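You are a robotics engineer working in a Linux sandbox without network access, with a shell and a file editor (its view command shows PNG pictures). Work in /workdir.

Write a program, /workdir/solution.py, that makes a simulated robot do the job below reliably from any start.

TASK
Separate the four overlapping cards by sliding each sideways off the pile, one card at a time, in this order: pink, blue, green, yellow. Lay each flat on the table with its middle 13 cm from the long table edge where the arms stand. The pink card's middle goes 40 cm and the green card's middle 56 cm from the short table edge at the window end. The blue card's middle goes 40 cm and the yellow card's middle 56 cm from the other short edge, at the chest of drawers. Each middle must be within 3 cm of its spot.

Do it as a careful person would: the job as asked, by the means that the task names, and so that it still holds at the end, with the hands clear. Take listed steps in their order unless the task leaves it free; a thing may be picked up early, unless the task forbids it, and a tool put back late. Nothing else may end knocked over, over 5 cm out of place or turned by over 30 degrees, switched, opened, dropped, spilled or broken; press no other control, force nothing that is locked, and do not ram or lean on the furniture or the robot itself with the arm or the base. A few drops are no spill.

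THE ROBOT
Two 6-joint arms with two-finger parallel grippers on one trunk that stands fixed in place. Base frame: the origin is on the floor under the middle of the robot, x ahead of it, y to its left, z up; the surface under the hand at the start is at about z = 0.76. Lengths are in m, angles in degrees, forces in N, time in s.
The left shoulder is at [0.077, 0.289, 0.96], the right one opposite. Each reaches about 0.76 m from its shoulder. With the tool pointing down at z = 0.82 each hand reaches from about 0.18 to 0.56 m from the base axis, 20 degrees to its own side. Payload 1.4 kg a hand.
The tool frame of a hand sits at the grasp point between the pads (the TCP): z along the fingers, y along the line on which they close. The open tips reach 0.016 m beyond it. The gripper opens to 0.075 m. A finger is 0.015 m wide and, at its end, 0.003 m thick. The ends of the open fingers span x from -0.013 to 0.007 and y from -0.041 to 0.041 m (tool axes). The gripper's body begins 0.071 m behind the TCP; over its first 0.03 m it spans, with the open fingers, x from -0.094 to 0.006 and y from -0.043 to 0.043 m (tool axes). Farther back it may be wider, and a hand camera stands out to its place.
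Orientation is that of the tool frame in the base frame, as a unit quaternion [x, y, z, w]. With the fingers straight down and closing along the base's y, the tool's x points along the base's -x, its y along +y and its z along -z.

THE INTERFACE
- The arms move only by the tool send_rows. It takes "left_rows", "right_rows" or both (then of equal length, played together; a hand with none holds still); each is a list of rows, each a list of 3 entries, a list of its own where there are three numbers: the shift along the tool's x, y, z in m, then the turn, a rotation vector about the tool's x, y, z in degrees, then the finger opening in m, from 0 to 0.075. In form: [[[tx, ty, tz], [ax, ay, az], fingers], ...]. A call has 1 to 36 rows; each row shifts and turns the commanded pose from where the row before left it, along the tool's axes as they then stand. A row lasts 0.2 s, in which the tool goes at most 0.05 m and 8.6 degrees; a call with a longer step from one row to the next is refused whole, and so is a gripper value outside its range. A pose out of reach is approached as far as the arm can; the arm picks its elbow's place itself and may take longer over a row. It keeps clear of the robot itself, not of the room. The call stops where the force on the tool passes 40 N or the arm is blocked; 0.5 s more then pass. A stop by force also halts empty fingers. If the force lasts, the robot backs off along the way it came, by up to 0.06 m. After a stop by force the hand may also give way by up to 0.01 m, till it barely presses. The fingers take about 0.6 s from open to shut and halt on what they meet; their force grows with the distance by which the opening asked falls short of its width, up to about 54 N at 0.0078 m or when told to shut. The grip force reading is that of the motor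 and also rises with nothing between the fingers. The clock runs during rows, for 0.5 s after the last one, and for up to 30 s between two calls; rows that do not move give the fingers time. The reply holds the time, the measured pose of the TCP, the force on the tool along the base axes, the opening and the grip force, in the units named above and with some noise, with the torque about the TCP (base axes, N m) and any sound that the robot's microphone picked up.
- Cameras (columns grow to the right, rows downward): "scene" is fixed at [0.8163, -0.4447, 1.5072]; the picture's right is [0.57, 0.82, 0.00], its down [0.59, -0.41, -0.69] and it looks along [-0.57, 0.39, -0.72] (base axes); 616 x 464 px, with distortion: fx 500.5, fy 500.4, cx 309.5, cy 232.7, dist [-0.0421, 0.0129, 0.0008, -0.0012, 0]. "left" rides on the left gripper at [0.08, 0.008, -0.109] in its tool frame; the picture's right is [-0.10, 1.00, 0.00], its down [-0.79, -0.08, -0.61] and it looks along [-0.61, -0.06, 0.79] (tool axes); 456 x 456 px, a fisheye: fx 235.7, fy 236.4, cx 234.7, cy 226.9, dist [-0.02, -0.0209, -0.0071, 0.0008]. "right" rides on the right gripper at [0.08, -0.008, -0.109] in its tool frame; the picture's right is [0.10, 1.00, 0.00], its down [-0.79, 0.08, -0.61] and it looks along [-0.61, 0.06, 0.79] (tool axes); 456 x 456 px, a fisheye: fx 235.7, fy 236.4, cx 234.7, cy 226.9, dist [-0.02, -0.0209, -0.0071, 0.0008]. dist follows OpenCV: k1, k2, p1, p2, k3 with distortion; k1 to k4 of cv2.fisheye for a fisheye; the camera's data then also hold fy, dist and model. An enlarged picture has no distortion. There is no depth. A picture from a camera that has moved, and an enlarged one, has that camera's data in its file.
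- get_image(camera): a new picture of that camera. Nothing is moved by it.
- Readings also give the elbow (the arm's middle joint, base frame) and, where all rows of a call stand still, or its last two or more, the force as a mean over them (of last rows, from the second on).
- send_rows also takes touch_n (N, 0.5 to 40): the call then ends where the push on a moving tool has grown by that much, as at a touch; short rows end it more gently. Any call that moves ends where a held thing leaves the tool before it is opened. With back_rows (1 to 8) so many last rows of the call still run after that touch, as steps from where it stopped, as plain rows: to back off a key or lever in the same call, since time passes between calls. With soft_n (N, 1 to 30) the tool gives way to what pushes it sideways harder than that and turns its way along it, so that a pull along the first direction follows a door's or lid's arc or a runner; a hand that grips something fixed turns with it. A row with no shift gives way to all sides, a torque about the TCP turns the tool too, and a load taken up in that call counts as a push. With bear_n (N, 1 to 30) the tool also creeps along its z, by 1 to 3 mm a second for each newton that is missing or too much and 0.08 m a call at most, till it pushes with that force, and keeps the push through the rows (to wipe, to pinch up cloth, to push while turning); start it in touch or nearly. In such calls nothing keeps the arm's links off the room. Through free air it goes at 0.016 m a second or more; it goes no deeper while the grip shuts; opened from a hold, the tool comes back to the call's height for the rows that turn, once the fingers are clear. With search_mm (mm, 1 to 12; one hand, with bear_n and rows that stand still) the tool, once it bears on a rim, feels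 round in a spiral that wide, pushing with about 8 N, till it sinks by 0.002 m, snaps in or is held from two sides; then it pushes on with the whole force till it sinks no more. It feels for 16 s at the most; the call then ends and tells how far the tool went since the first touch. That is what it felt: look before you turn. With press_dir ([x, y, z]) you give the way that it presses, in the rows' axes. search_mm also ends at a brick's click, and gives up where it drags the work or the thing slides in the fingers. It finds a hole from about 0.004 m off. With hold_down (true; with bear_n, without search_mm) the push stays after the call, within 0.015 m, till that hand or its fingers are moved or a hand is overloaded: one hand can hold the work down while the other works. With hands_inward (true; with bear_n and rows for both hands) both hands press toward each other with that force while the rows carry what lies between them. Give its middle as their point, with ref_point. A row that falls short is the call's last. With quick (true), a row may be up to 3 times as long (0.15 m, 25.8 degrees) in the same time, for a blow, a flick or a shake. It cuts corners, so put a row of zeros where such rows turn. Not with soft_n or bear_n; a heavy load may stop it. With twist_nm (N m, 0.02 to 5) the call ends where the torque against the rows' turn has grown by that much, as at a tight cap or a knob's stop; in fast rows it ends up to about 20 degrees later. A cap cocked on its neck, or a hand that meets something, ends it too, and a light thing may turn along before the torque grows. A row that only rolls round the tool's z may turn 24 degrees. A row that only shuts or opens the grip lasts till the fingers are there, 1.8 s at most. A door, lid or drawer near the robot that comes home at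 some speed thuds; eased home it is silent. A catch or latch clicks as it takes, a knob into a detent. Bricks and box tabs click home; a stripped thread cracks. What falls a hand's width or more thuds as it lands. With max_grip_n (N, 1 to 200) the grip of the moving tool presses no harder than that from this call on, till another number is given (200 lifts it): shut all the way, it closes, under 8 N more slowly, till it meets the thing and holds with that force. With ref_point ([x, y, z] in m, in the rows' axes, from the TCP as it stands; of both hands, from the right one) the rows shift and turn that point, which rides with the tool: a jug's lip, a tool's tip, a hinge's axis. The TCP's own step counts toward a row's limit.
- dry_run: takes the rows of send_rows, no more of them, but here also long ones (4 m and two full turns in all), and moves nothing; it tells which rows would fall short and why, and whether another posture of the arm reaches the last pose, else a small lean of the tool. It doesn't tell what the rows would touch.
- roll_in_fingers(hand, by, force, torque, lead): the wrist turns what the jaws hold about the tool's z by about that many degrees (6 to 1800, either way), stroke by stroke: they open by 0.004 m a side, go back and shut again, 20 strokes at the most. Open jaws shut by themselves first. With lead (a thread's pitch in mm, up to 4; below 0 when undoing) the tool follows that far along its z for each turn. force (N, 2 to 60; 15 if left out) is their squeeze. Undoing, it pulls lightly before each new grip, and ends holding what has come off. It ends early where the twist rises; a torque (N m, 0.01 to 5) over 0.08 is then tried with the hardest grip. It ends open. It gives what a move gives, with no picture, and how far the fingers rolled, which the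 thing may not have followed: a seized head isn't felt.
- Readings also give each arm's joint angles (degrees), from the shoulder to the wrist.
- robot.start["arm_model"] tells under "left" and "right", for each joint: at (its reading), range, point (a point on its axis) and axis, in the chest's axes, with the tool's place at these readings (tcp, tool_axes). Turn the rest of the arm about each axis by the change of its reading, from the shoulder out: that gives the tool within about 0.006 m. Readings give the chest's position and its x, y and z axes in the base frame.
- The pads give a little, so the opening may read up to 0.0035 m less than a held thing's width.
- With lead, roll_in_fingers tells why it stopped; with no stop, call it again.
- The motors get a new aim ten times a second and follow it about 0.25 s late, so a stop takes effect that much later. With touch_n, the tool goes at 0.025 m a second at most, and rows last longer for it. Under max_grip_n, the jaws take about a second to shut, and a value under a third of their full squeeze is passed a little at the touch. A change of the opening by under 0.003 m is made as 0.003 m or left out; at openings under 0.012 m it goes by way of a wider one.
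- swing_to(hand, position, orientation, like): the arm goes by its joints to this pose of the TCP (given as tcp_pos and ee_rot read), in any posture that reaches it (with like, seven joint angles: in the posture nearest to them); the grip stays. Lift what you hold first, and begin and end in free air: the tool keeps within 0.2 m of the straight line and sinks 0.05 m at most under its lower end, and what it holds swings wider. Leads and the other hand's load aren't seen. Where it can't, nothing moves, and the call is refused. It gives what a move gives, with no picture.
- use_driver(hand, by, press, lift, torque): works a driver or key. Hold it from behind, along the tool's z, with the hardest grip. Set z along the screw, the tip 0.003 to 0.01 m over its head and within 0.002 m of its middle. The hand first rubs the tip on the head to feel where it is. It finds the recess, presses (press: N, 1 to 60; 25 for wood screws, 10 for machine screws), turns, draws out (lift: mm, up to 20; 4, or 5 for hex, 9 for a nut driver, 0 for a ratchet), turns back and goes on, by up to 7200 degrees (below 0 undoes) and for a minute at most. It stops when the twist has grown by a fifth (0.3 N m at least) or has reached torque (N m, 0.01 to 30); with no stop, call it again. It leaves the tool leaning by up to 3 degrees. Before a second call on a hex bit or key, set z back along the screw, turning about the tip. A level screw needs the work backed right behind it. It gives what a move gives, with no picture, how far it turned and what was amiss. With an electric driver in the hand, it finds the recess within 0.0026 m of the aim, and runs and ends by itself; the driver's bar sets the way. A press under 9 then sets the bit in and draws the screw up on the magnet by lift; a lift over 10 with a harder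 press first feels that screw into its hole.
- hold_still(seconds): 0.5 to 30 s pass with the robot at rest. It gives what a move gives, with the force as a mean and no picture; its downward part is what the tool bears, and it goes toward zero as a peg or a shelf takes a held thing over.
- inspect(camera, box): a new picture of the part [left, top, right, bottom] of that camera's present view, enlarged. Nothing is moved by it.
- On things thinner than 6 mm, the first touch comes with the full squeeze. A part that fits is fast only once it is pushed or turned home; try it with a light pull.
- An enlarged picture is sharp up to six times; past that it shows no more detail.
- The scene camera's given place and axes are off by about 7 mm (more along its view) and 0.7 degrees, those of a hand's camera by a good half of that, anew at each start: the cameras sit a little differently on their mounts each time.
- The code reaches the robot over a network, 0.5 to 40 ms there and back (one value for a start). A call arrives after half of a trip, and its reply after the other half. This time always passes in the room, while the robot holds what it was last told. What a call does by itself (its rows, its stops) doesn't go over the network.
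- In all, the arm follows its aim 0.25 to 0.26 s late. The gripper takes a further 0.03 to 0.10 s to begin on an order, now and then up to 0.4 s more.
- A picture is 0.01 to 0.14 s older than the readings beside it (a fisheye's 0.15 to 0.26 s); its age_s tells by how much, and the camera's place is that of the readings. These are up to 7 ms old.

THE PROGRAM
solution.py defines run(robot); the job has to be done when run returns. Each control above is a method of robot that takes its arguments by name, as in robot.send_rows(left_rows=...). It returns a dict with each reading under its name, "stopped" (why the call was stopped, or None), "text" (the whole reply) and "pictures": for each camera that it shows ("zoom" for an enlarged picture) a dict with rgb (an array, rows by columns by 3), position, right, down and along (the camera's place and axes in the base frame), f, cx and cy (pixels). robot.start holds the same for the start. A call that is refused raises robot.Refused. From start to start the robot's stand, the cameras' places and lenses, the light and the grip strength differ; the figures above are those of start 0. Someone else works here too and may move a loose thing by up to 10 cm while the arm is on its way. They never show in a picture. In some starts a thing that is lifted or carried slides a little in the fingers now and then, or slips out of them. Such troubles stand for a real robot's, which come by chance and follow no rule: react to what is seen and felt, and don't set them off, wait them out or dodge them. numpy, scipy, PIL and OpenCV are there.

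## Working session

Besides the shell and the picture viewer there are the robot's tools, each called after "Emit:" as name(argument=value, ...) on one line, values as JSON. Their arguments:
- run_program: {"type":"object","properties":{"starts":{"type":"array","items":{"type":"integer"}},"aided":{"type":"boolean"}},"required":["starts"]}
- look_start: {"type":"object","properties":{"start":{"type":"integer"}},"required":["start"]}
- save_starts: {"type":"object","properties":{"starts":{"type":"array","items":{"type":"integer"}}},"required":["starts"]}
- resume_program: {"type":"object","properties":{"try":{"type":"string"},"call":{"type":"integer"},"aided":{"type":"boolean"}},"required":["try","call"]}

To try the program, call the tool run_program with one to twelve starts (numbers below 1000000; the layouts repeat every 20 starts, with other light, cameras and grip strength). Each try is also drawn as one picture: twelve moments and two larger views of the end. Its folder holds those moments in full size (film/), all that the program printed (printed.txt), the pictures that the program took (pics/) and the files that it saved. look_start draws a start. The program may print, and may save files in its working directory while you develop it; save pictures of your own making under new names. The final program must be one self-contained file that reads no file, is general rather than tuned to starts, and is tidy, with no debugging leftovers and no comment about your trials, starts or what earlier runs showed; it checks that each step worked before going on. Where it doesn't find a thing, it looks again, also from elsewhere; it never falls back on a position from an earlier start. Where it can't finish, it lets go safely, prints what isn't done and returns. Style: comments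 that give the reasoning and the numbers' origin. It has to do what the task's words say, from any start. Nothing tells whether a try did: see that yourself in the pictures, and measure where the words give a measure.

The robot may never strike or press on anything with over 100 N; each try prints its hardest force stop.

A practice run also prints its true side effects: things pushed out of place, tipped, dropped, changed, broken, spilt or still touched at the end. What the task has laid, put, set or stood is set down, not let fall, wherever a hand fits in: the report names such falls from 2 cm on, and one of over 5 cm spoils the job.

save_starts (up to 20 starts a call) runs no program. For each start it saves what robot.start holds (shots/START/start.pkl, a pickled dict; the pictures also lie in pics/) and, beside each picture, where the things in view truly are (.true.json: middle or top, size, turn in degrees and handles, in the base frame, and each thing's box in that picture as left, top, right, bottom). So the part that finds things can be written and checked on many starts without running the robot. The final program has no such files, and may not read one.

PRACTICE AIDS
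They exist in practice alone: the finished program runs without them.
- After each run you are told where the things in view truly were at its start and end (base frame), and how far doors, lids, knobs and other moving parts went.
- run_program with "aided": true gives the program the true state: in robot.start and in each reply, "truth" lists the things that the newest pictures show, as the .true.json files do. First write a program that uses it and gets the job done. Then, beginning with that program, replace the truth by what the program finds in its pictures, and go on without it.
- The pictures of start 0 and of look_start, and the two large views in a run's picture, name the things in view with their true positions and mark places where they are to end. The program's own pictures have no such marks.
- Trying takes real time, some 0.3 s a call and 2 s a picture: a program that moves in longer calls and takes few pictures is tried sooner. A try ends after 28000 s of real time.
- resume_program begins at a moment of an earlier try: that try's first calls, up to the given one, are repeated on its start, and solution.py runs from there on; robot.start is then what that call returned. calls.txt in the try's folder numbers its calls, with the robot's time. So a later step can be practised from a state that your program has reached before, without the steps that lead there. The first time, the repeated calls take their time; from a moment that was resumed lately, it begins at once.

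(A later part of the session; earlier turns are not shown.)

Emit:
run_program(starts=[200,201,202,203,204,205,206,207,208,209])

```text
start 200: the program ran to its end; ended at 285 s after 146 calls; force stops 0; side effects: none; picture: runs/022_start200/film.png
truly, at the start (base frame, m): blank card middle [0.39, 0.08, 0.76], turned -90.0 degrees; front table strip top [0.395, -0.05, 0.76], turned -90.0 degrees; blank card middle [0.39, -0.175, 0.761], turned -90.0 degrees; blank card middle [0.41, -0.005, 0.761], turned -90.0 degrees; blank card middle [0.41, -0.09, 0.761], turned -90.0 degrees
truly, at the end (base frame, m): blank card middle [0.389, 0.326, 0.76], turned -86.0 degrees; front table strip top [0.395, -0.05, 0.76], turned -90.0 degrees; blank card middle [0.396, -0.435, 0.76], turned -95.0 degrees; blank card middle [0.39, 0.17, 0.76], turned -88.0 degrees; blank card middle [0.393, -0.27, 0.76], turned -94.0 degrees; label strip middle [0.542, -0.487, 0.76], its own corners [[0.545, -0.45, 0.761], [0.53, -0.522, 0.761], [0.539, -0.524, 0.761], [0.554, -0.452, 0.761]], 100% lying open; label strip middle [0.574, -0.502, 0.761], its own corners [[0.565, -0.468, 0.762], [0.574, -0.537, 0.762], [0.583, -0.536, 0.762], [0.574, -0.467, 0.762]], 100% lying open; label strip middle [0.602, -0.491, 0.761], its own corners [[0.603, -0.456, 0.762], [0.592, -0.525, 0.763], [0.601, -0.526, 0.763], [0.612, -0.457, 0.762]], 100% lying open; adhesive clip middle [0.581, -0.648, 0.765], turned -10.0 degrees; adhesive clip middle [0.607, -0.618, 0.765], turned -78.0 degrees; label strip middle [0.63, -0.513, 0.76], its own corners [[0.616, -0.478, 0.761], [0.635, -0.551, 0.761], [0.643, -0.548, 0.761], [0.625, -0.476, 0.761]], 100% lying open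; clip tray middle [0.595, -0.65, 0.768], turned -90.0 degrees; blank card middle [0.65, 0.465, 0.76], turned -86.0 degrees; adhesive clip middle [0.606, -0.68, 0.765], turned -110.0 degrees; label strip middle [0.662, -0.506, 0.761], its own corners [[0.641, -0.475, 0.761], [0.675, -0.542, 0.761], [0.683, -0.537, 0.761], [0.649, -0.471, 0.761]], 100% lying open; blending brush middle [0.672, -0.379, 0.772], turned 4.0 degrees
truly, parts that move: fifth lower clip tongue turns from 0 (shut) to 28 (open) degrees: -0 at the start, -0 to -0 on the way, -0 at the end; sixth lower clip tongue turns from 0 (shut) to 28 (open) degrees: -0 at the start, -0 to -0 on the way, -0 at the end; loose clip tongue turns from 0 (shut) to 28 (open) degrees: -0 at the start, -0 to -0 on the way, -0 at the end; loose clip tongue turns from 0 (shut) to 28 (open) degrees: -0 at the start, -0 to -0 on the way, -0 at the end; loose clip tongue turns from 0 (shut) to 28 (open) degrees: -0 at the start, -0 to -0 on the way, -0 at the end; loose clip tongue turns from 0 (shut) to 28 (open) degrees: -0 at the start, -0 to -0 on the way, -0 at the end
Done: the pink card is 0.8 cm from its spot.
Done: the blue card is 0.7 cm from its spot.
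Done: the green card is 0.5 cm from its spot.
Done: the yellow card is 0.3 cm from its spot.

start 201: the program ran to its end; ended at 290 s after 140 calls; force stops 0; side effects: none; picture: runs/022_start201/film.png
truly, at the start (base frame, m): blank card middle [0.39, 0.23, 0.76], turned -90.0 degrees; front table strip top [0.395, 0.1, 0.76], turned -90.0 degrees; blank card middle [0.39, -0.025, 0.761], turned -90.0 degrees; blank card middle [0.41, 0.145, 0.761], turned -90.0 degrees; blank card middle [0.41, 0.06, 0.761], turned -90.0 degrees; label strip middle [0.542, -0.337, 0.76], its own corners [[0.545, -0.3, 0.761], [0.53, -0.372, 0.761], [0.539, -0.374, 0.761], [0.554, -0.302, 0.761]], 100% lying open; blending brush middle [0.675, -0.079, 0.772], turned 9.0 degrees; blending brush middle [0.678, -0.144, 0.772], turned -1.0 degrees; blending brush middle [0.687, -0.11, 0.772], turned -5.0 degrees; blending brush middle [0.676, -0.173, 0.772], turned 1.0 degrees; label strip middle [0.574, -0.352, 0.761], its own corners [[0.565, -0.318, 0.762], [0.574, -0.387, 0.762], [0.583, -0.386, 0.762], [0.574, -0.317, 0.762]], 100% lying open; blending brush middle [0.679, -0.203, 0.772], turned 5.0 degrees; label strip middle [0.602, -0.341, 0.761], its own corners [[0.603, -0.306, 0.762], [0.592, -0.375, 0.763], [0.601, -0.376, 0.763], [0.612, -0.307, 0.762]], 100% lying open; blending brush middle [0.672, -0.229, 0.772], turned 4.0 degrees; blending brush middle [0.722, 0.045, 0.781], turned -1.0 degrees; first lower clip tongue middle [0.754, 0.234, 0.776], turned to -0.0 degrees (shut 0.0, open 28.0)
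truly, at the end (base frame, m): blank card middle [0.393, 0.474, 0.76], turned -91.0 degrees; front table strip top [0.395, 0.1, 0.76], turned -90.0 degrees; blank card middle [0.389, -0.281, 0.76], turned -94.0 degrees; blank card middle [0.388, 0.318, 0.76], turned -82.0 degrees; blank card middle [0.389, -0.122, 0.76], turned -95.0 degrees; label strip middle [0.542, -0.337, 0.76], its own corners [[0.545, -0.3, 0.761], [0.53, -0.372, 0.761], [0.539, -0.374, 0.761], [0.554, -0.302, 0.761]], 100% lying open; label strip middle [0.574, -0.352, 0.761], its own corners [[0.565, -0.318, 0.762], [0.574, -0.387, 0.762], [0.583, -0.386, 0.762], [0.574, -0.317, 0.762]], 100% lying open; label strip middle [0.602, -0.341, 0.761], its own corners [[0.603, -0.306, 0.762], [0.592, -0.375, 0.763], [0.601, -0.376, 0.763], [0.612, -0.307, 0.762]], 100% lying open; adhesive clip middle [0.581, -0.498, 0.765], turned -10.0 degrees; label strip middle [0.63, -0.363, 0.76], its own corners [[0.616, -0.328, 0.761], [0.635, -0.401, 0.761], [0.643, -0.398, 0.761], [0.625, -0.326, 0.761]], 100% lying open; clip tray middle [0.595, -0.5, 0.768], turned -90.0 degrees; adhesive clip middle [0.612, -0.501, 0.765], turned 5.0 degrees; blank card middle [0.65, 0.615, 0.76], turned -86.0 degrees; label strip middle [0.662, -0.356, 0.761], its own corners [[0.641, -0.325, 0.761], [0.675, -0.392, 0.761], [0.683, -0.387, 0.761], [0.649, -0.321, 0.761]], 100% lying open; blending brush middle [0.672, -0.229, 0.772], turned 4.0 degrees; blank card middle [0.64, 0.765, 0.76], turned -97.0 degrees
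truly, parts that move: first lower clip tongue turns from 0 (shut) to 28 (open) degrees: -0 at the start, -0 to -0 on the way, -0 at the end; fourth lower clip tongue turns from 0 (shut) to 28 (open) degrees: -0 at the start, -0 to -0 on the way, -0 at the end; third lower clip tongue turns from 0 (shut) to 28 (open) degrees: -0 at the start, -0 to -0 on the way, -0 at the end; fifth lower clip tongue turns from 0 (shut) to 28 (open) degrees: -0 at the start, -0 to -0 on the way, -0 at the end; sixth lower clip tongue turns from 0 (shut) to 28 (open) degrees: -0 at the start, -0 to -0 on the way, -0 at the end; second lower clip tongue turns from 0 (shut) to 28 (open) degrees: -0 at the start, -0 to -0 on the way, -0 at the end; loose clip tongue turns from 0 (shut) to 28 (open) degrees: -0 at the start, -0 to -0 on the way, -0 at the end; loose clip tongue turns from 0 (shut) to 28 (open) degrees: -0 at the start, -0 to -0 on the way, -0 at the end
Done: the pink card is 0.8 cm from its spot.
Done: the blue card is 0.8 cm from its spot.
Done: the green card is 0.7 cm from its spot.
Done: the yellow card is 0.8 cm from its spot.

start 202: the program ran to its end; ended at 275 s after 151 calls; force stops 0; side effects: none; picture: runs/022_start202/film.png
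truly, at the start (base frame, m): blank card middle [0.34, 0.13, 0.76], turned -90.0 degrees; front table strip top [0.345, 0.0, 0.76], turned -90.0 degrees; blank card middle [0.34, -0.125, 0.761], turned -90.0 degrees; blank card middle [0.36, 0.045, 0.761], turned -90.0 degrees; blank card middle [0.36, -0.04, 0.761], turned -90.0 degrees; first lower clip tongue middle [0.704, 0.134, 0.776], turned to -0.0 degrees (shut 0.0, open 28.0); blending brush middle [0.625, -0.179, 0.772], turned 9.0 degrees; blending brush middle [0.666, 0.276, 0.772], turned -11.0 degrees; blending brush middle [0.637, -0.21, 0.772], turned -5.0 degrees; blending brush middle [0.628, -0.244, 0.772], turned -1.0 degrees; blending brush middle [0.677, 0.319, 0.772], turned 8.0 degrees; blending brush middle [0.626, -0.273, 0.772], turned 1.0 degrees; blending brush middle [0.679, -0.019, 0.781], turned 2.0 degrees; blending brush middle [0.672, -0.054, 0.781], turned -1.0 degrees; label strip middle [0.492, -0.437, 0.76], its own corners [[0.495, -0.4, 0.761], [0.48, -0.472, 0.761], [0.489, -0.474, 0.761], [0.504, -0.402, 0.761]], 100% lying open; blending brush middle [0.674, 0.355, 0.772], turned -1.0 degrees
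truly, at the end (base frame, m): blank card middle [0.346, 0.38, 0.76], turned -93.0 degrees; front table strip top [0.345, 0.0, 0.76], turned -90.0 degrees; blank card middle [0.346, -0.373, 0.76], turned -95.0 degrees; blank card middle [0.341, 0.221, 0.76], turned -90.0 degrees; blank card middle [0.339, -0.217, 0.76], turned -92.0 degrees; label strip middle [0.492, -0.437, 0.76], its own corners [[0.495, -0.4, 0.761], [0.48, -0.472, 0.761], [0.489, -0.474, 0.761], [0.504, -0.402, 0.761]], 100% lying open; label strip middle [0.524, -0.452, 0.761], its own corners [[0.515, -0.418, 0.762], [0.524, -0.487, 0.762], [0.533, -0.486, 0.762], [0.524, -0.417, 0.762]], 100% lying open; label strip middle [0.552, -0.441, 0.761], its own corners [[0.553, -0.406, 0.762], [0.542, -0.475, 0.763], [0.551, -0.476, 0.763], [0.562, -0.407, 0.762]], 100% lying open; adhesive clip middle [0.531, -0.598, 0.765], turned -10.0 degrees; label strip middle [0.58, -0.463, 0.76], its own corners [[0.567, -0.428, 0.761], [0.585, -0.5, 0.761], [0.593, -0.498, 0.761], [0.575, -0.426, 0.761]], 100% lying open; clip tray middle [0.545, -0.6, 0.768], turned -90.0 degrees; blank card middle [0.6, 0.515, 0.76], turned -86.0 degrees; label strip middle [0.612, -0.456, 0.761], its own corners [[0.591, -0.425, 0.761], [0.625, -0.491, 0.761], [0.633, -0.487, 0.761], [0.599, -0.421, 0.761]], 100% lying open; adhesive clip middle [0.556, -0.63, 0.765], turned -110.0 degrees; blending brush middle [0.622, -0.329, 0.772], turned 4.0 degrees; blank card middle [0.59, 0.665, 0.76], turned -97.0 degrees
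truly, parts that move: first lower clip tongue turns from 0 (shut) to 28 (open) degrees: -0 at the start, -0 to -0 on the way, -0 at the end; loose clip tongue turns from 0 (shut) to 28 (open) degrees: -0 at the start, -0 to -0 on the way, -0 at the end; loose clip tongue turns from 0 (shut) to 28 (open) degrees: -0 at the start, -0 to -0 on the way, -0 at the end; loose clip tongue turns from 0 (shut) to 28 (open) degrees: -0 at the start, -0 to -0 on the way, -0 at the end; loose clip tongue turns from 0 (shut) to 28 (open) degrees: -0 at the start, -0 to -0 on the way, -0 at the end; loose clip tongue turns from 0 (shut) to 28 (open) degrees: -0 at the start, -0 to -0 on the way, -0 at the end
Done: the pink card is 0.1 cm from its spot.
Done: the blue card is 0.4 cm from its spot.
Done: the green card is 0.4 cm from its spot.
Done: the yellow card is 0.7 cm from its spot.

start 203: the program ran to its end; ended at 351 s after 181 calls; force stops 0; side effects: none; picture: runs/022_start203/film.png
truly, at the start (base frame, m): blank card middle [0.44, 0.13, 0.76], turned -90.0 degrees; front table strip top [0.445, 0.0, 0.76], turned -90.0 degrees; blank card middle [0.44, -0.125, 0.761], turned -90.0 degrees; blank card middle [0.46, 0.045, 0.761], turned -90.0 degrees; blank card middle [0.46, -0.04, 0.761], turned -90.0 degrees
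truly, at the end (base frame, m): blank card middle [0.447, 0.387, 0.76], turned -89.0 degrees; front table strip top [0.445, 0.0, 0.76], turned -90.0 degrees; blank card middle [0.448, -0.385, 0.76], turned -90.0 degrees; blank card middle [0.446, 0.217, 0.76], turned -92.0 degrees; blank card middle [0.446, -0.223, 0.76], turned -90.0 degrees; label strip middle [0.592, -0.437, 0.76], its own corners [[0.595, -0.4, 0.761], [0.58, -0.472, 0.761], [0.589, -0.474, 0.761], [0.604, -0.402, 0.761]], 100% lying open; label strip middle [0.624, -0.452, 0.761], its own corners [[0.615, -0.418, 0.762], [0.624, -0.487, 0.762], [0.633, -0.486, 0.762], [0.624, -0.417, 0.762]], 100% lying open; label strip middle [0.652, -0.441, 0.761], its own corners [[0.653, -0.406, 0.762], [0.642, -0.475, 0.763], [0.651, -0.476, 0.763], [0.662, -0.407, 0.762]], 100% lying open; adhesive clip middle [0.631, -0.598, 0.765], turned -10.0 degrees; loose clip tongue middle [0.657, -0.567, 0.771], turned to -0.0 degrees (shut 0.0, open 28.0); adhesive clip middle [0.657, -0.568, 0.765], turned -78.0 degrees; label strip middle [0.68, -0.463, 0.76], its own corners [[0.667, -0.428, 0.761], [0.685, -0.5, 0.761], [0.693, -0.498, 0.761], [0.675, -0.426, 0.761]], 100% lying open; clip tray middle [0.645, -0.6, 0.768], turned -90.0 degrees; blank card middle [0.7, 0.515, 0.76], turned -86.0 degrees; label strip middle [0.712, -0.456, 0.761], its own corners [[0.691, -0.425, 0.761], [0.725, -0.491, 0.761], [0.733, -0.487, 0.761], [0.699, -0.421, 0.761]], 100% lying open; blending brush middle [0.722, -0.329, 0.772], turned 4.0 degrees
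truly, parts that move: loose clip tongue turns from 0 (shut) to 28 (open) degrees: -0 at the start, -0 to -0 on the way, -0 at the end; loose clip tongue turns from 0 (shut) to 28 (open) degrees: -0 at the start, -0 to -0 on the way, -0 at the end; loose clip tongue turns from 0 (shut) to 28 (open) degrees: -0 at the start, -0 to -0 on the way, -0 at the end; loose clip tongue turns from 0 (shut) to 28 (open) degrees: -0 at the start, -0 to -0 on the way, -0 at the end
Done: the pink card is 0.7 cm from its spot.
Done: the blue card is 0.8 cm from its spot.
Done: the green card is 0.2 cm from its spot.
Done: the yellow card is 0.4 cm from its spot.

start 204: the program ran to its end; ended at 300 s after 169 calls; force stops 0; side effects: none; picture: runs/022_start204/film.png
truly, at the start (base frame, m): blank card middle [0.49, 0.13, 0.76], turned -90.0 degrees; front table strip top [0.495, 0.0, 0.76], turned -90.0 degrees; blank card middle [0.49, -0.125, 0.761], turned -90.0 degrees; blank card middle [0.51, 0.045, 0.761], turned -90.0 degrees; blank card middle [0.51, -0.04, 0.761], turned -90.0 degrees
truly, at the end (base frame, m): blank card middle [0.494, 0.374, 0.76], turned -90.0 degrees; front table strip top [0.495, 0.0, 0.76], turned -90.0 degrees; blank card middle [0.495, -0.377, 0.76], turned -91.0 degrees; blank card middle [0.493, 0.222, 0.76], turned -83.0 degrees; blank card middle [0.495, -0.226, 0.76], turned -92.0 degrees; label strip middle [0.642, -0.437, 0.76], its own corners [[0.645, -0.4, 0.761], [0.63, -0.472, 0.761], [0.639, -0.474, 0.761], [0.654, -0.402, 0.761]], 100% lying open; label strip middle [0.674, -0.452, 0.761], its own corners [[0.665, -0.418, 0.762], [0.674, -0.487, 0.762], [0.683, -0.486, 0.762], [0.674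, -0.417, 0.762]], 100% lying open; label strip middle [0.702, -0.441, 0.761], its own corners [[0.703, -0.406, 0.762], [0.692, -0.475, 0.763], [0.701, -0.476, 0.763], [0.712, -0.407, 0.762]], 100% lying open; clip tray middle [0.695, -0.6, 0.768], turned -90.0 degrees; label strip middle [0.73, -0.463, 0.76], its own corners [[0.717, -0.428, 0.761], [0.735, -0.5, 0.761], [0.743, -0.498, 0.761], [0.725, -0.426, 0.761]], 100% lying open; blank card middle [0.75, 0.515, 0.76], turned -86.0 degrees; adhesive clip middle [0.706, -0.63, 0.765], turned -110.0 degrees; label strip middle [0.762, -0.456, 0.761], its own corners [[0.741, -0.425, 0.761], [0.775, -0.491, 0.761], [0.783, -0.487, 0.761], [0.749, -0.421, 0.761]], 100% lying open; blank card middle [0.74, 0.665, 0.76], turned -97.0 degrees
truly, parts that move: fourth lower clip tongue turns from 0 (shut) to 28 (open) degrees: -0 at the start, -0 to -0 on the way, -0 at the end; third lower clip tongue turns from 0 (shut) to 28 (open) degrees: -0 at the start, -0 to -0 on the way, -0 at the end; fifth lower clip tongue turns from 0 (shut) to 28 (open) degrees: -0 at the start, -0 to -0 on the way, -0 at the end; sixth lower clip tongue turns from 0 (shut) to 28 (open) degrees: -0 at the start, -0 to -0 on the way, -0 at the end; second lower clip tongue turns from 0 (shut) to 28 (open) degrees: -0 at the start, -0 to -0 on the way, -0 at the end; first lower clip tongue turns from 0 (shut) to 28 (open) degrees: -0 at the start, -0 to -0 on the way, -0 at the end; loose clip tongue turns from 0 (shut) to 28 (open) degrees: -0 at the start, -0 to -0 on the way, -0 at the end; loose clip tongue turns from 0 (shut) to 28 (open) degrees: -0 at the start, -0 to -0 on the way, -0 at the end
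Done: the pink card is 0.7 cm from its spot.
Done: the blue card is 0.0 cm from its spot.
Done: the green card is 0.1 cm from its spot.
Done: the yellow card is 0.8 cm from its spot.

start 205: the program ran to its end; ended at 284 s after 147 calls; force stops 0; side effects: none; picture: runs/022_start205/film.png
truly, at the start (base frame, m): blank card middle [0.49, 0.18, 0.76], turned -90.0 degrees; front table strip top [0.495, 0.05, 0.76], turned -90.0 degrees; blank card middle [0.49, -0.075, 0.761], turned -90.0 degrees; blank card middle [0.51, 0.095, 0.761], turned -90.0 degrees; blank card middle [0.51, 0.01, 0.761], turned -90.0 degrees
truly, at the end (base frame, m): blank card middle [0.495, 0.425, 0.76], turned -88.0 degrees; front table strip top [0.495, 0.05, 0.76], turned -90.0 degrees; blank card middle [0.491, -0.329, 0.76], turned -95.0 degrees; blank card middle [0.493, 0.264, 0.76], turned -84.0 degrees; blank card middle [0.493, -0.169, 0.76], turned -95.0 degrees; label strip middle [0.642, -0.387, 0.76], its own corners [[0.645, -0.351, 0.761], [0.63, -0.422, 0.761], [0.639, -0.424, 0.761], [0.654, -0.352, 0.761]], 100% lying open; label strip middle [0.674, -0.402, 0.761], its own corners [[0.665, -0.368, 0.762], [0.674, -0.437, 0.762], [0.683, -0.436, 0.762], [0.674, -0.367, 0.762]], 100% lying open; label strip middle [0.702, -0.391, 0.761], its own corners [[0.703, -0.356, 0.762], [0.692, -0.425, 0.763], [0.701, -0.426, 0.763], [0.712, -0.357, 0.762]], 100% lying open; adhesive clip middle [0.681, -0.548, 0.765], turned -10.0 degrees; label strip middle [0.73, -0.413, 0.76], its own corners [[0.716, -0.378, 0.761], [0.735, -0.451, 0.761], [0.743, -0.448, 0.761], [0.725, -0.376, 0.761]], 100% lying open; clip tray middle [0.695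, -0.55, 0.768], turned -90.0 degrees; adhesive clip middle [0.712, -0.551, 0.765], turned 5.0 degrees; adhesive clip middle [0.706, -0.58, 0.765], turned -110.0 degrees; label strip middle [0.762, -0.406, 0.761], its own corners [[0.741, -0.375, 0.761], [0.775, -0.442, 0.761], [0.783, -0.437, 0.761], [0.749, -0.371, 0.761]], 100% lying open; blank card middle [0.75, 0.565, 0.76], turned -86.0 degrees; blending brush middle [0.772, -0.279, 0.772], turned 4.0 degrees
truly, parts that move: fourth lower clip tongue turns from 0 (shut) to 28 (open) degrees: -0 at the start, -0 to -0 on the way, -0 at the end; fifth lower clip tongue turns from 0 (shut) to 28 (open) degrees: -0 at the start, -0 to -0 on the way, -0 at the end; sixth lower clip tongue turns from 0 (shut) to 28 (open) degrees: -0 at the start, -0 to -0 on the way, -0 at the end; loose clip tongue turns from 0 (shut) to 28 (open) degrees: -0 at the start, -0 to -0 on the way, -0 at the end; loose clip tongue turns from 0 (shut) to 28 (open) degrees: -0 at the start, -0 to -0 on the way, -0 at the end; loose clip tongue turns from 0 (shut) to 28 (open) degrees: -0 at the start, -0 to -0 on the way, -0 at the end; loose clip tongue turns from 0 (shut) to 28 (open) degrees: -0 at the start, -0 to -0 on the way, -0 at the end
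Done: the pink card is 0.4 cm from its spot.
Done: the blue card is 0.4 cm from its spot.
Done: the green card is 0.5 cm from its spot.
Done: the yellow card is 0.3 cm from its spot.

start 206: the program ran to its end; ended at 370 s after 187 calls; force stops 0; side effects: none; picture: runs/022_start206/film.png
truly, at the start (base frame, m): blank card middle [0.39, 0.18, 0.76], turned -90.0 degrees; front table strip top [0.395, 0.05, 0.76], turned -90.0 degrees; blank card middle [0.39, -0.075, 0.761], turned -90.0 degrees; blank card middle [0.41, 0.095, 0.761], turned -90.0 degrees; blank card middle [0.41, 0.01, 0.761], turned -90.0 degrees; label strip middle [0.542, -0.387, 0.76], its own corners [[0.545, -0.35, 0.761], [0.53, -0.422, 0.761], [0.539, -0.424, 0.761], [0.554, -0.352, 0.761]], 100% lying open; blending brush middle [0.675, -0.129, 0.772], turned 9.0 degrees; blending brush middle [0.678, -0.194, 0.772], turned -1.0 degrees; label strip middle [0.574, -0.402, 0.761], its own corners [[0.565, -0.368, 0.762], [0.574, -0.437, 0.762], [0.583, -0.436, 0.762], [0.574, -0.367, 0.762]], 100% lying open; blending brush middle [0.676, -0.223, 0.772], turned 1.0 degrees; blending brush middle [0.687, -0.16, 0.772], turned -5.0 degrees; label strip middle [0.602, -0.391, 0.761], its own corners [[0.603, -0.356, 0.762], [0.592, -0.425, 0.763], [0.601, -0.426, 0.763], [0.612, -0.357, 0.762]], 100% lying open; blending brush middle [0.679, -0.253, 0.772], turned 5.0 degrees; blending brush middle [0.672, -0.279, 0.772], turned 4.0 degrees; blending brush middle [0.694, -0.303, 0.772], turned 7.0 degrees; label strip middle [0.63, -0.413, 0.76], its own corners [[0.616, -0.378, 0.761], [0.635, -0.451, 0.761], [0.643, -0.448, 0.761], [0.625, -0.376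, 0.761]], 100% lying open
truly, at the end (base frame, m): blank card middle [0.399, 0.432, 0.76], turned -89.0 degrees; front table strip top [0.395, 0.05, 0.76], turned -90.0 degrees; blank card middle [0.388, -0.327, 0.76], turned -96.0 degrees; blank card middle [0.397, 0.271, 0.76], turned -87.0 degrees; blank card middle [0.389, -0.174, 0.76], turned -94.0 degrees; label strip middle [0.542, -0.387, 0.76], its own corners [[0.545, -0.35, 0.761], [0.53, -0.422, 0.761], [0.539, -0.424, 0.761], [0.554, -0.352, 0.761]], 100% lying open; label strip middle [0.574, -0.402, 0.761], its own corners [[0.565, -0.368, 0.762], [0.574, -0.437, 0.762], [0.583, -0.436, 0.762], [0.574, -0.367, 0.762]], 100% lying open; label strip middle [0.602, -0.391, 0.761], its own corners [[0.603, -0.356, 0.762], [0.592, -0.425, 0.763], [0.601, -0.426, 0.763], [0.612, -0.357, 0.762]], 100% lying open; adhesive clip middle [0.581, -0.548, 0.765], turned -10.0 degrees; label strip middle [0.63, -0.413, 0.76], its own corners [[0.616, -0.378, 0.761], [0.635, -0.451, 0.761], [0.643, -0.448, 0.761], [0.625, -0.376, 0.761]], 100% lying open; clip tray middle [0.595, -0.55, 0.768], turned -90.0 degrees; blank card middle [0.65, 0.565, 0.76], turned -86.0 degrees; label strip middle [0.662, -0.406, 0.761], its own corners [[0.641, -0.375, 0.761], [0.675, -0.442, 0.761], [0.683, -0.437, 0.761], [0.649, -0.371, 0.761]], 100% lying open; adhesive clip middle [0.606, -0.58, 0.765], turned -110.0 degrees; blending brush middle [0.672, -0.279, 0.772], turned 4.0 degrees; blank card middle [0.64, 0.715, 0.76], turned -97.0 degrees
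truly, parts that move: loose clip tongue turns from 0 (shut) to 28 (open) degrees: -0 at the start, -0 to -0 on the way, -0 at the end; fifth lower clip tongue turns from 0 (shut) to 28 (open) degrees: -0 at the start, -0 to -0 on the way, -0 at the end; sixth lower clip tongue turns from 0 (shut) to 28 (open) degrees: -0 at the start, -0 to -0 on the way, -0 at the end; loose clip tongue turns from 0 (shut) to 28 (open) degrees: -0 at the start, -0 to -0 on the way, -0 at the end; loose clip tongue turns from 0 (shut) to 28 (open) degrees: -0 at the start, -0 to -0 on the way, -0 at the end; loose clip tongue turns from 0 (shut) to 28 (open) degrees: -0 at the start, -0 to -0 on the way, -0 at the end; loose clip tongue turns from 0 (shut) to 28 (open) degrees: -0 at the start, -0 to -0 on the way, -0 at the end
Done: the pink card is 0.5 cm from its spot.
Done: the blue card is 0.7 cm from its spot.
Done: the green card is 0.2 cm from its spot.
Done: the yellow card is 0.7 cm from its spot.

start 207: the program ran to its end; ended at 299 s after 157 calls; force stops 0; side effects: none; picture: runs/022_start207/film.png
truly, at the start (base frame, m): blank card middle [0.49, 0.08, 0.76], turned -90.0 degrees; front table strip top [0.495, -0.05, 0.76], turned -90.0 degrees; blank card middle [0.49, -0.175, 0.761], turned -90.0 degrees; blank card middle [0.51, -0.005, 0.761], turned -90.0 degrees; blank card middle [0.51, -0.09, 0.761], turned -90.0 degrees; label strip middle [0.642, -0.487, 0.76], its own corners [[0.645, -0.451, 0.761], [0.63, -0.522, 0.761], [0.639, -0.524, 0.761], [0.654, -0.452, 0.761]], 100% lying open; blank card middle [0.75, 0.465, 0.76], turned -86.0 degrees; blank card middle [0.74, 0.615, 0.76], turned -97.0 degrees; label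 strip middle [0.674, -0.502, 0.761], its own corners [[0.665, -0.468, 0.762], [0.674, -0.537, 0.762], [0.683, -0.536, 0.762], [0.674, -0.467, 0.762]], 100% lying open
truly, at the end (base frame, m): blank card middle [0.49, 0.326, 0.76], turned -87.0 degrees; front table strip top [0.495, -0.05, 0.76], turned -90.0 degrees; blank card middle [0.491, -0.423, 0.76], turned -97.0 degrees; blank card middle [0.492, 0.171, 0.76], turned -88.0 degrees; blank card middle [0.497, -0.27, 0.76], turned -94.0 degrees; label strip middle [0.642, -0.487, 0.76], its own corners [[0.645, -0.451, 0.761], [0.63, -0.522, 0.761], [0.639, -0.524, 0.761], [0.654, -0.452, 0.761]], 100% lying open; label strip middle [0.674, -0.502, 0.761], its own corners [[0.665, -0.468, 0.762], [0.674, -0.537, 0.762], [0.683, -0.536, 0.762], [0.674, -0.467, 0.762]], 100% lying open; label strip middle [0.702, -0.491, 0.761], its own corners [[0.703, -0.456, 0.762], [0.692, -0.525, 0.763], [0.701, -0.526, 0.763], [0.712, -0.457, 0.762]], 100% lying open; adhesive clip middle [0.681, -0.648, 0.765], turned -10.0 degrees; blank card middle [0.75, 0.465, 0.76], turned -86.0 degrees; label strip middle [0.73, -0.513, 0.76], its own corners [[0.716, -0.478, 0.761], [0.735, -0.551, 0.761], [0.743, -0.548, 0.761], [0.725, -0.476, 0.761]], 100% lying open; adhesive clip middle [0.707, -0.618, 0.765], turned -78.0 degrees; clip tray middle [0.695, -0.65, 0.768], turned -90.0 degrees; adhesive clip middle [0.712, -0.651, 0.765], turned 5.0 degrees; adhesive clip middle [0.706, -0.68, 0.765], turned -110.0 degrees; label strip middle [0.762, -0.506, 0.761], its own corners [[0.741, -0.475, 0.761], [0.775, -0.542, 0.761], [0.783, -0.537, 0.761], [0.749, -0.471, 0.761]], 100% lying open
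truly, parts that move: fourth lower clip tongue turns from 0 (shut) to 28 (open) degrees: -0 at the start, -0 to -0 on the way, -0 at the end; fifth lower clip tongue turns from 0 (shut) to 28 (open) degrees: -0 at the start, -0 to -0 on the way, -0 at the end; third lower clip tongue turns from 0 (shut) to 28 (open) degrees: -0 at the start, -0 to -0 on the way, -0 at the end; sixth lower clip tongue turns from 0 (shut) to 28 (open) degrees: -0 at the start, -0 to -0 on the way, -0 at the end; second lower clip tongue turns from 0 (shut) to 28 (open) degrees: -0 at the start, -0 to -0 on the way, -0 at the end; first lower clip tongue turns from 0 (shut) to 28 (open) degrees: -0 at the start, -0 to -0 on the way, -0 at the end; loose clip tongue turns from 0 (shut) to 28 (open) degrees: -0 at the start, -0 to -0 on the way, -0 at the end; loose clip tongue turns from 0 (shut) to 28 (open) degrees: -0 at the start, -0 to -0 on the way, -0 at the end
Done: the pink card is 0.6 cm from its spot.
Done: the blue card is 0.6 cm from its spot.
Done: the green card is 0.3 cm from its spot.
Done: the yellow card is 0.2 cm from its spot.

start 208: the program ran to its end; ended at 320 s after 168 calls; force stops 0; side effects: none; picture: runs/022_start208/film.png
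truly, at the start (base frame, m): blank card middle [0.39, 0.08, 0.76], turned -90.0 degrees; front table strip top [0.395, -0.05, 0.76], turned -90.0 degrees; blank card middle [0.39, -0.175, 0.761], turned -90.0 degrees; blank card middle [0.41, -0.005, 0.761], turned -90.0 degrees; blank card middle [0.41, -0.09, 0.761], turned -90.0 degrees; label strip middle [0.542, -0.487, 0.76], its own corners [[0.545, -0.45, 0.761], [0.53, -0.522, 0.761], [0.539, -0.524, 0.761], [0.554, -0.452, 0.761]], 100% lying open; blending brush middle [0.675, -0.229, 0.772], turned 9.0 degrees; blending brush middle [0.678, -0.294, 0.772], turned -1.0 degrees; blending brush middle [0.687, -0.26, 0.772], turned -5.0 degrees; blending brush middle [0.676, -0.323, 0.772], turned 1.0 degrees; label strip middle [0.574, -0.502, 0.761], its own corners [[0.565, -0.468, 0.762], [0.574, -0.537, 0.762], [0.583, -0.536, 0.762], [0.574, -0.467, 0.762]], 100% lying open; blending brush middle [0.679, -0.353, 0.772], turned 5.0 degrees; blending brush middle [0.672, -0.379, 0.772], turned 4.0 degrees; label strip middle [0.602, -0.491, 0.761], its own corners [[0.603, -0.456, 0.762], [0.592, -0.525, 0.763], [0.601, -0.526, 0.763], [0.612, -0.457, 0.762]], 100% lying open
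truly, at the end (base frame, m): blank card middle [0.39, 0.321, 0.76], turned -89.0 degrees; front table strip top [0.395, -0.05, 0.76], turned -90.0 degrees; blank card middle [0.395, -0.428, 0.76], turned -93.0 degrees; blank card middle [0.388, 0.168, 0.76], turned -84.0 degrees; blank card middle [0.394, -0.278, 0.76], turned -93.0 degrees; label strip middle [0.542, -0.487, 0.76], its own corners [[0.545, -0.45, 0.761], [0.53, -0.522, 0.761], [0.539, -0.524, 0.761], [0.554, -0.452, 0.761]], 100% lying open; label strip middle [0.574, -0.502, 0.761], its own corners [[0.565, -0.468, 0.762], [0.574, -0.537, 0.762], [0.583, -0.536, 0.762], [0.574, -0.467, 0.762]], 100% lying open; label strip middle [0.602, -0.491, 0.761], its own corners [[0.603, -0.456, 0.762], [0.592, -0.525, 0.763], [0.601, -0.526, 0.763], [0.612, -0.457, 0.762]], 100% lying open; adhesive clip middle [0.581, -0.648, 0.765], turned -10.0 degrees; adhesive clip middle [0.607, -0.618, 0.765], turned -78.0 degrees; label strip middle [0.63, -0.513, 0.76], its own corners [[0.616, -0.478, 0.761], [0.635, -0.551, 0.761], [0.643, -0.548, 0.761], [0.625, -0.476, 0.761]], 100% lying open; clip tray middle [0.595, -0.65, 0.768], turned -90.0 degrees; adhesive clip middle [0.606, -0.68, 0.765], turned -110.0 degrees; blank card middle [0.65, 0.465, 0.76], turned -86.0 degrees; label strip middle [0.662, -0.506, 0.761], its own corners [[0.641, -0.475, 0.761], [0.675, -0.542, 0.761], [0.683, -0.537, 0.761], [0.649, -0.471, 0.761]], 100% lying open; blending brush middle [0.672, -0.379, 0.772], turned 4.0 degrees
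truly, parts that move: loose clip tongue turns from 0 (shut) to 28 (open) degrees: -0 at the start, -0 to -0 on the way, -0 at the end; loose clip tongue turns from 0 (shut) to 28 (open) degrees: -0 at the start, -0 to -0 on the way, -0 at the end; loose clip tongue turns from 0 (shut) to 28 (open) degrees: -0 at the start, -0 to -0 on the way, -0 at the end; loose clip tongue turns from 0 (shut) to 28 (open) degrees: -0 at the start, -0 to -0 on the way, -0 at the end
Done: the pink card is 1.0 cm from its spot.
Done: the blue card is 0.0 cm from its spot.
Done: the green card is 0.8 cm from its spot.
Done: the yellow card is 0.9 cm from its spot.

start 209: the program ran to its end; ended at 307 s after 167 calls; force stops 0; side effects: none; picture: runs/022_start209/film.png
truly, at the start (base frame, m): blank card middle [0.39, 0.23, 0.76], turned -90.0 degrees; front table strip top [0.395, 0.1, 0.76], turned -90.0 degrees; blank card middle [0.39, -0.025, 0.761], turned -90.0 degrees; blank card middle [0.41, 0.145, 0.761], turned -90.0 degrees; blank card middle [0.41, 0.06, 0.761], turned -90.0 degrees; blending brush middle [0.716, 0.376, 0.772], turned -11.0 degrees; label strip middle [0.542, -0.337, 0.76], its own corners [[0.545, -0.3, 0.761], [0.53, -0.372, 0.761], [0.539, -0.374, 0.761], [0.554, -0.302, 0.761]], 100% lying open; blending brush middle [0.675, -0.079, 0.772], turned 9.0 degrees; blending brush middle [0.728, 0.419, 0.772], turned 8.0 degrees; blending brush middle [0.678, -0.144, 0.772], turned -1.0 degrees; blending brush middle [0.687, -0.11, 0.772], turned -5.0 degrees; blending brush middle [0.724, 0.455, 0.772], turned -1.0 degrees; blending brush middle [0.676, -0.173, 0.772], turned 1.0 degrees; blending brush middle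 [0.729, 0.08, 0.781], turned 2.0 degrees; label strip middle [0.574, -0.352, 0.761], its own corners [[0.565, -0.318, 0.762], [0.574, -0.387, 0.762], [0.583, -0.386, 0.762], [0.574, -0.317, 0.762]], 100% lying open; blending brush middle [0.679, -0.203, 0.772], turned 5.0 degrees
truly, at the end (base frame, m): blank card middle [0.395, 0.479, 0.76], turned -89.0 degrees; front table strip top [0.395, 0.1, 0.76], turned -90.0 degrees; blank card middle [0.396, -0.286, 0.76], turned -91.0 degrees; blank card middle [0.388, 0.313, 0.76], turned -83.0 degrees; blank card middle [0.398, -0.121, 0.76], turned -94.0 degrees; label strip middle [0.542, -0.337, 0.76], its own corners [[0.545, -0.3, 0.761], [0.53, -0.372, 0.761], [0.539, -0.374, 0.761], [0.554, -0.302, 0.761]], 100% lying open; label strip middle [0.574, -0.352, 0.761], its own corners [[0.565, -0.318, 0.762], [0.574, -0.387, 0.762], [0.583, -0.386, 0.762], [0.574, -0.317, 0.762]], 100% lying open; label strip middle [0.602, -0.341, 0.761], its own corners [[0.603, -0.306, 0.762], [0.592, -0.375, 0.763], [0.601, -0.376, 0.763], [0.612, -0.307, 0.762]], 100% lying open; adhesive clip middle [0.581, -0.498, 0.765], turned -10.0 degrees; label strip middle [0.63, -0.363, 0.76], its own corners [[0.616, -0.328, 0.761], [0.635, -0.401, 0.761], [0.643, -0.398, 0.761], [0.625, -0.326, 0.761]], 100% lying open; clip tray middle [0.595, -0.5, 0.768], turned -90.0 degrees; adhesive clip middle [0.612, -0.501, 0.765], turned 5.0 degrees; blank card middle [0.65, 0.615, 0.76], turned -86.0 degrees; label strip middle [0.662, -0.356, 0.761], its own corners [[0.641, -0.325, 0.761], [0.675, -0.392, 0.761], [0.683, -0.387, 0.761], [0.649, -0.321, 0.761]], 100% lying open; blending brush middle [0.672, -0.229, 0.772], turned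 4.0 degrees; blank card middle [0.64, 0.765, 0.76], turned -97.0 degrees
truly, parts that move: loose clip tongue turns from 0 (shut) to 28 (open) degrees: -0 at the start, -0 to -0 on the way, -0 at the end; fifth lower clip tongue turns from 0 (shut) to 28 (open) degrees: -0 at the start, -0 to -0 on the way, -0 at the end; sixth lower clip tongue turns from 0 (shut) to 28 (open) degrees: -0 at the start, -0 to -0 on the way, -0 at the end; loose clip tongue turns from 0 (shut) to 28 (open) degrees: -0 at the start, -0 to -0 on the way, -0 at the end; loose clip tongue turns from 0 (shut) to 28 (open) degrees: -0 at the start, -0 to -0 on the way, -0 at the end; loose clip tongue turns from 0 (shut) to 28 (open) degrees: -0 at the start, -0 to -0 on the way, -0 at the end
Done: the pink card is 0.1 cm from its spot.
Done: the blue card is 1.0 cm from its spot.
Done: the green card is 1.0 cm from its spot.
Done: the yellow card is 0.5 cm from its spot.
```

```bash
cd /workdir && OMP_NUM_THREADS=1 OPENBLAS_NUM_THREADS=1 python3 replay.py 'runs/022*'; cmp solution.py runs/022_start206/solution.py && echo same
```

```text
022_start200 p42 p202 b48 b211 g47 g131 y181 | others 1
022_start201 p50 p193 b49 b209 g47 g123 y187 | others 4
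022_start202 p44 p205 b43 b206 g43 g133 y181 | others 1
022_start203 p11 p48 p196 b47 b213 g40 g131 y185 | others 1
022_start204 p2 p43 p199 b46 b218 b11 g48 g129 y189 | others 2
022_start205 p40 p205 b47 b210 g43 g126 y181 | others 3
022_start206 p16 p51 p189 p6 b47 b205 g38 g136 y187 | others 1
022_start207 p48 p197 b50(7) b199 g47 g134 y175 y12 | others 7
022_start208 p35 p206 b51 b219 b14 g42 g132 y190 | others 1
022_start209 p31 p204 p13 b47 b216 g38 g129 y185 | others 2
same
```

View /workdir/runs/022_start206/film.png

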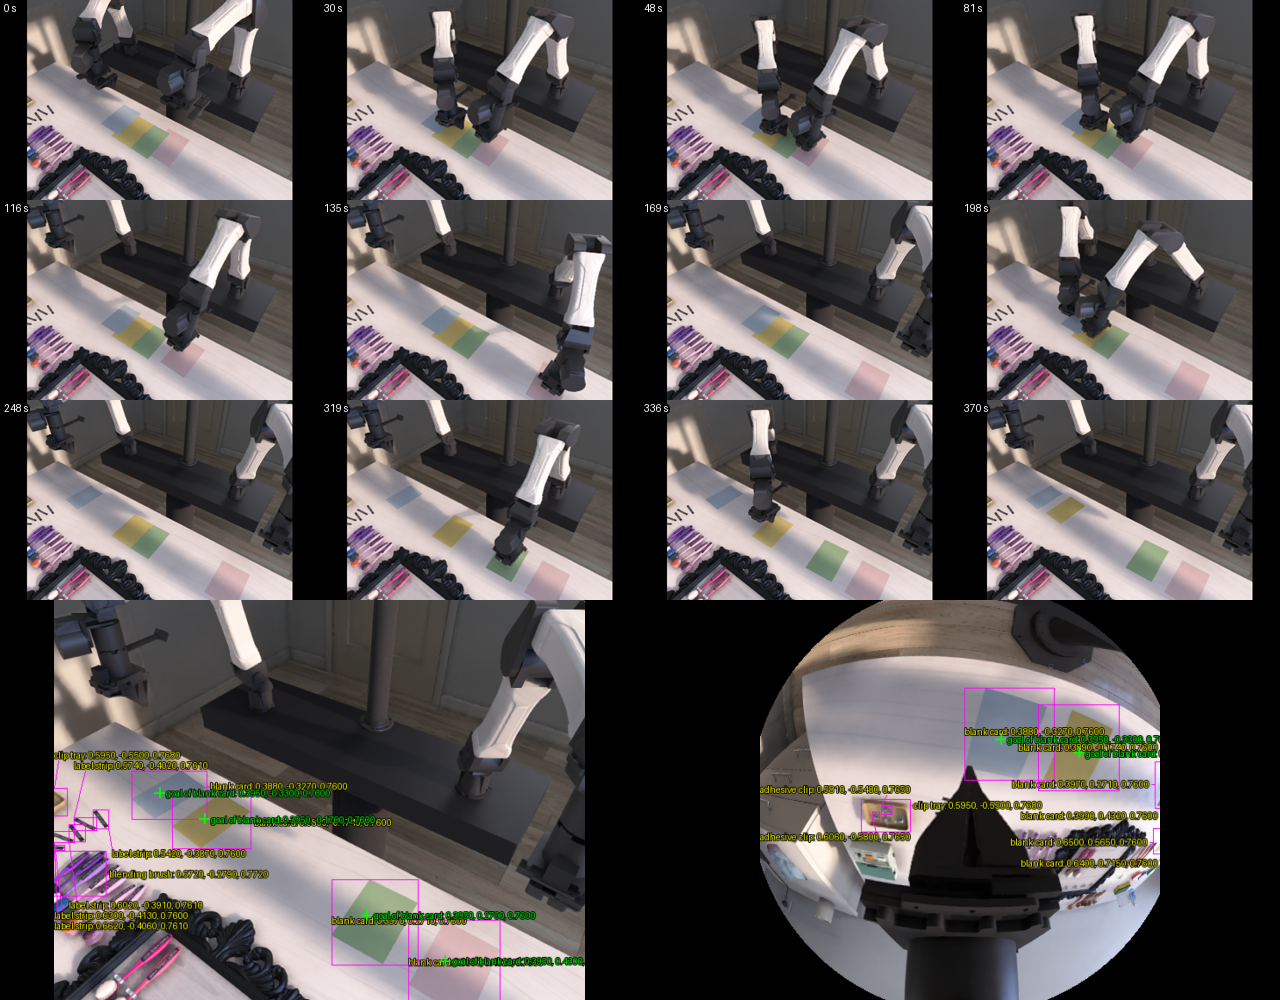

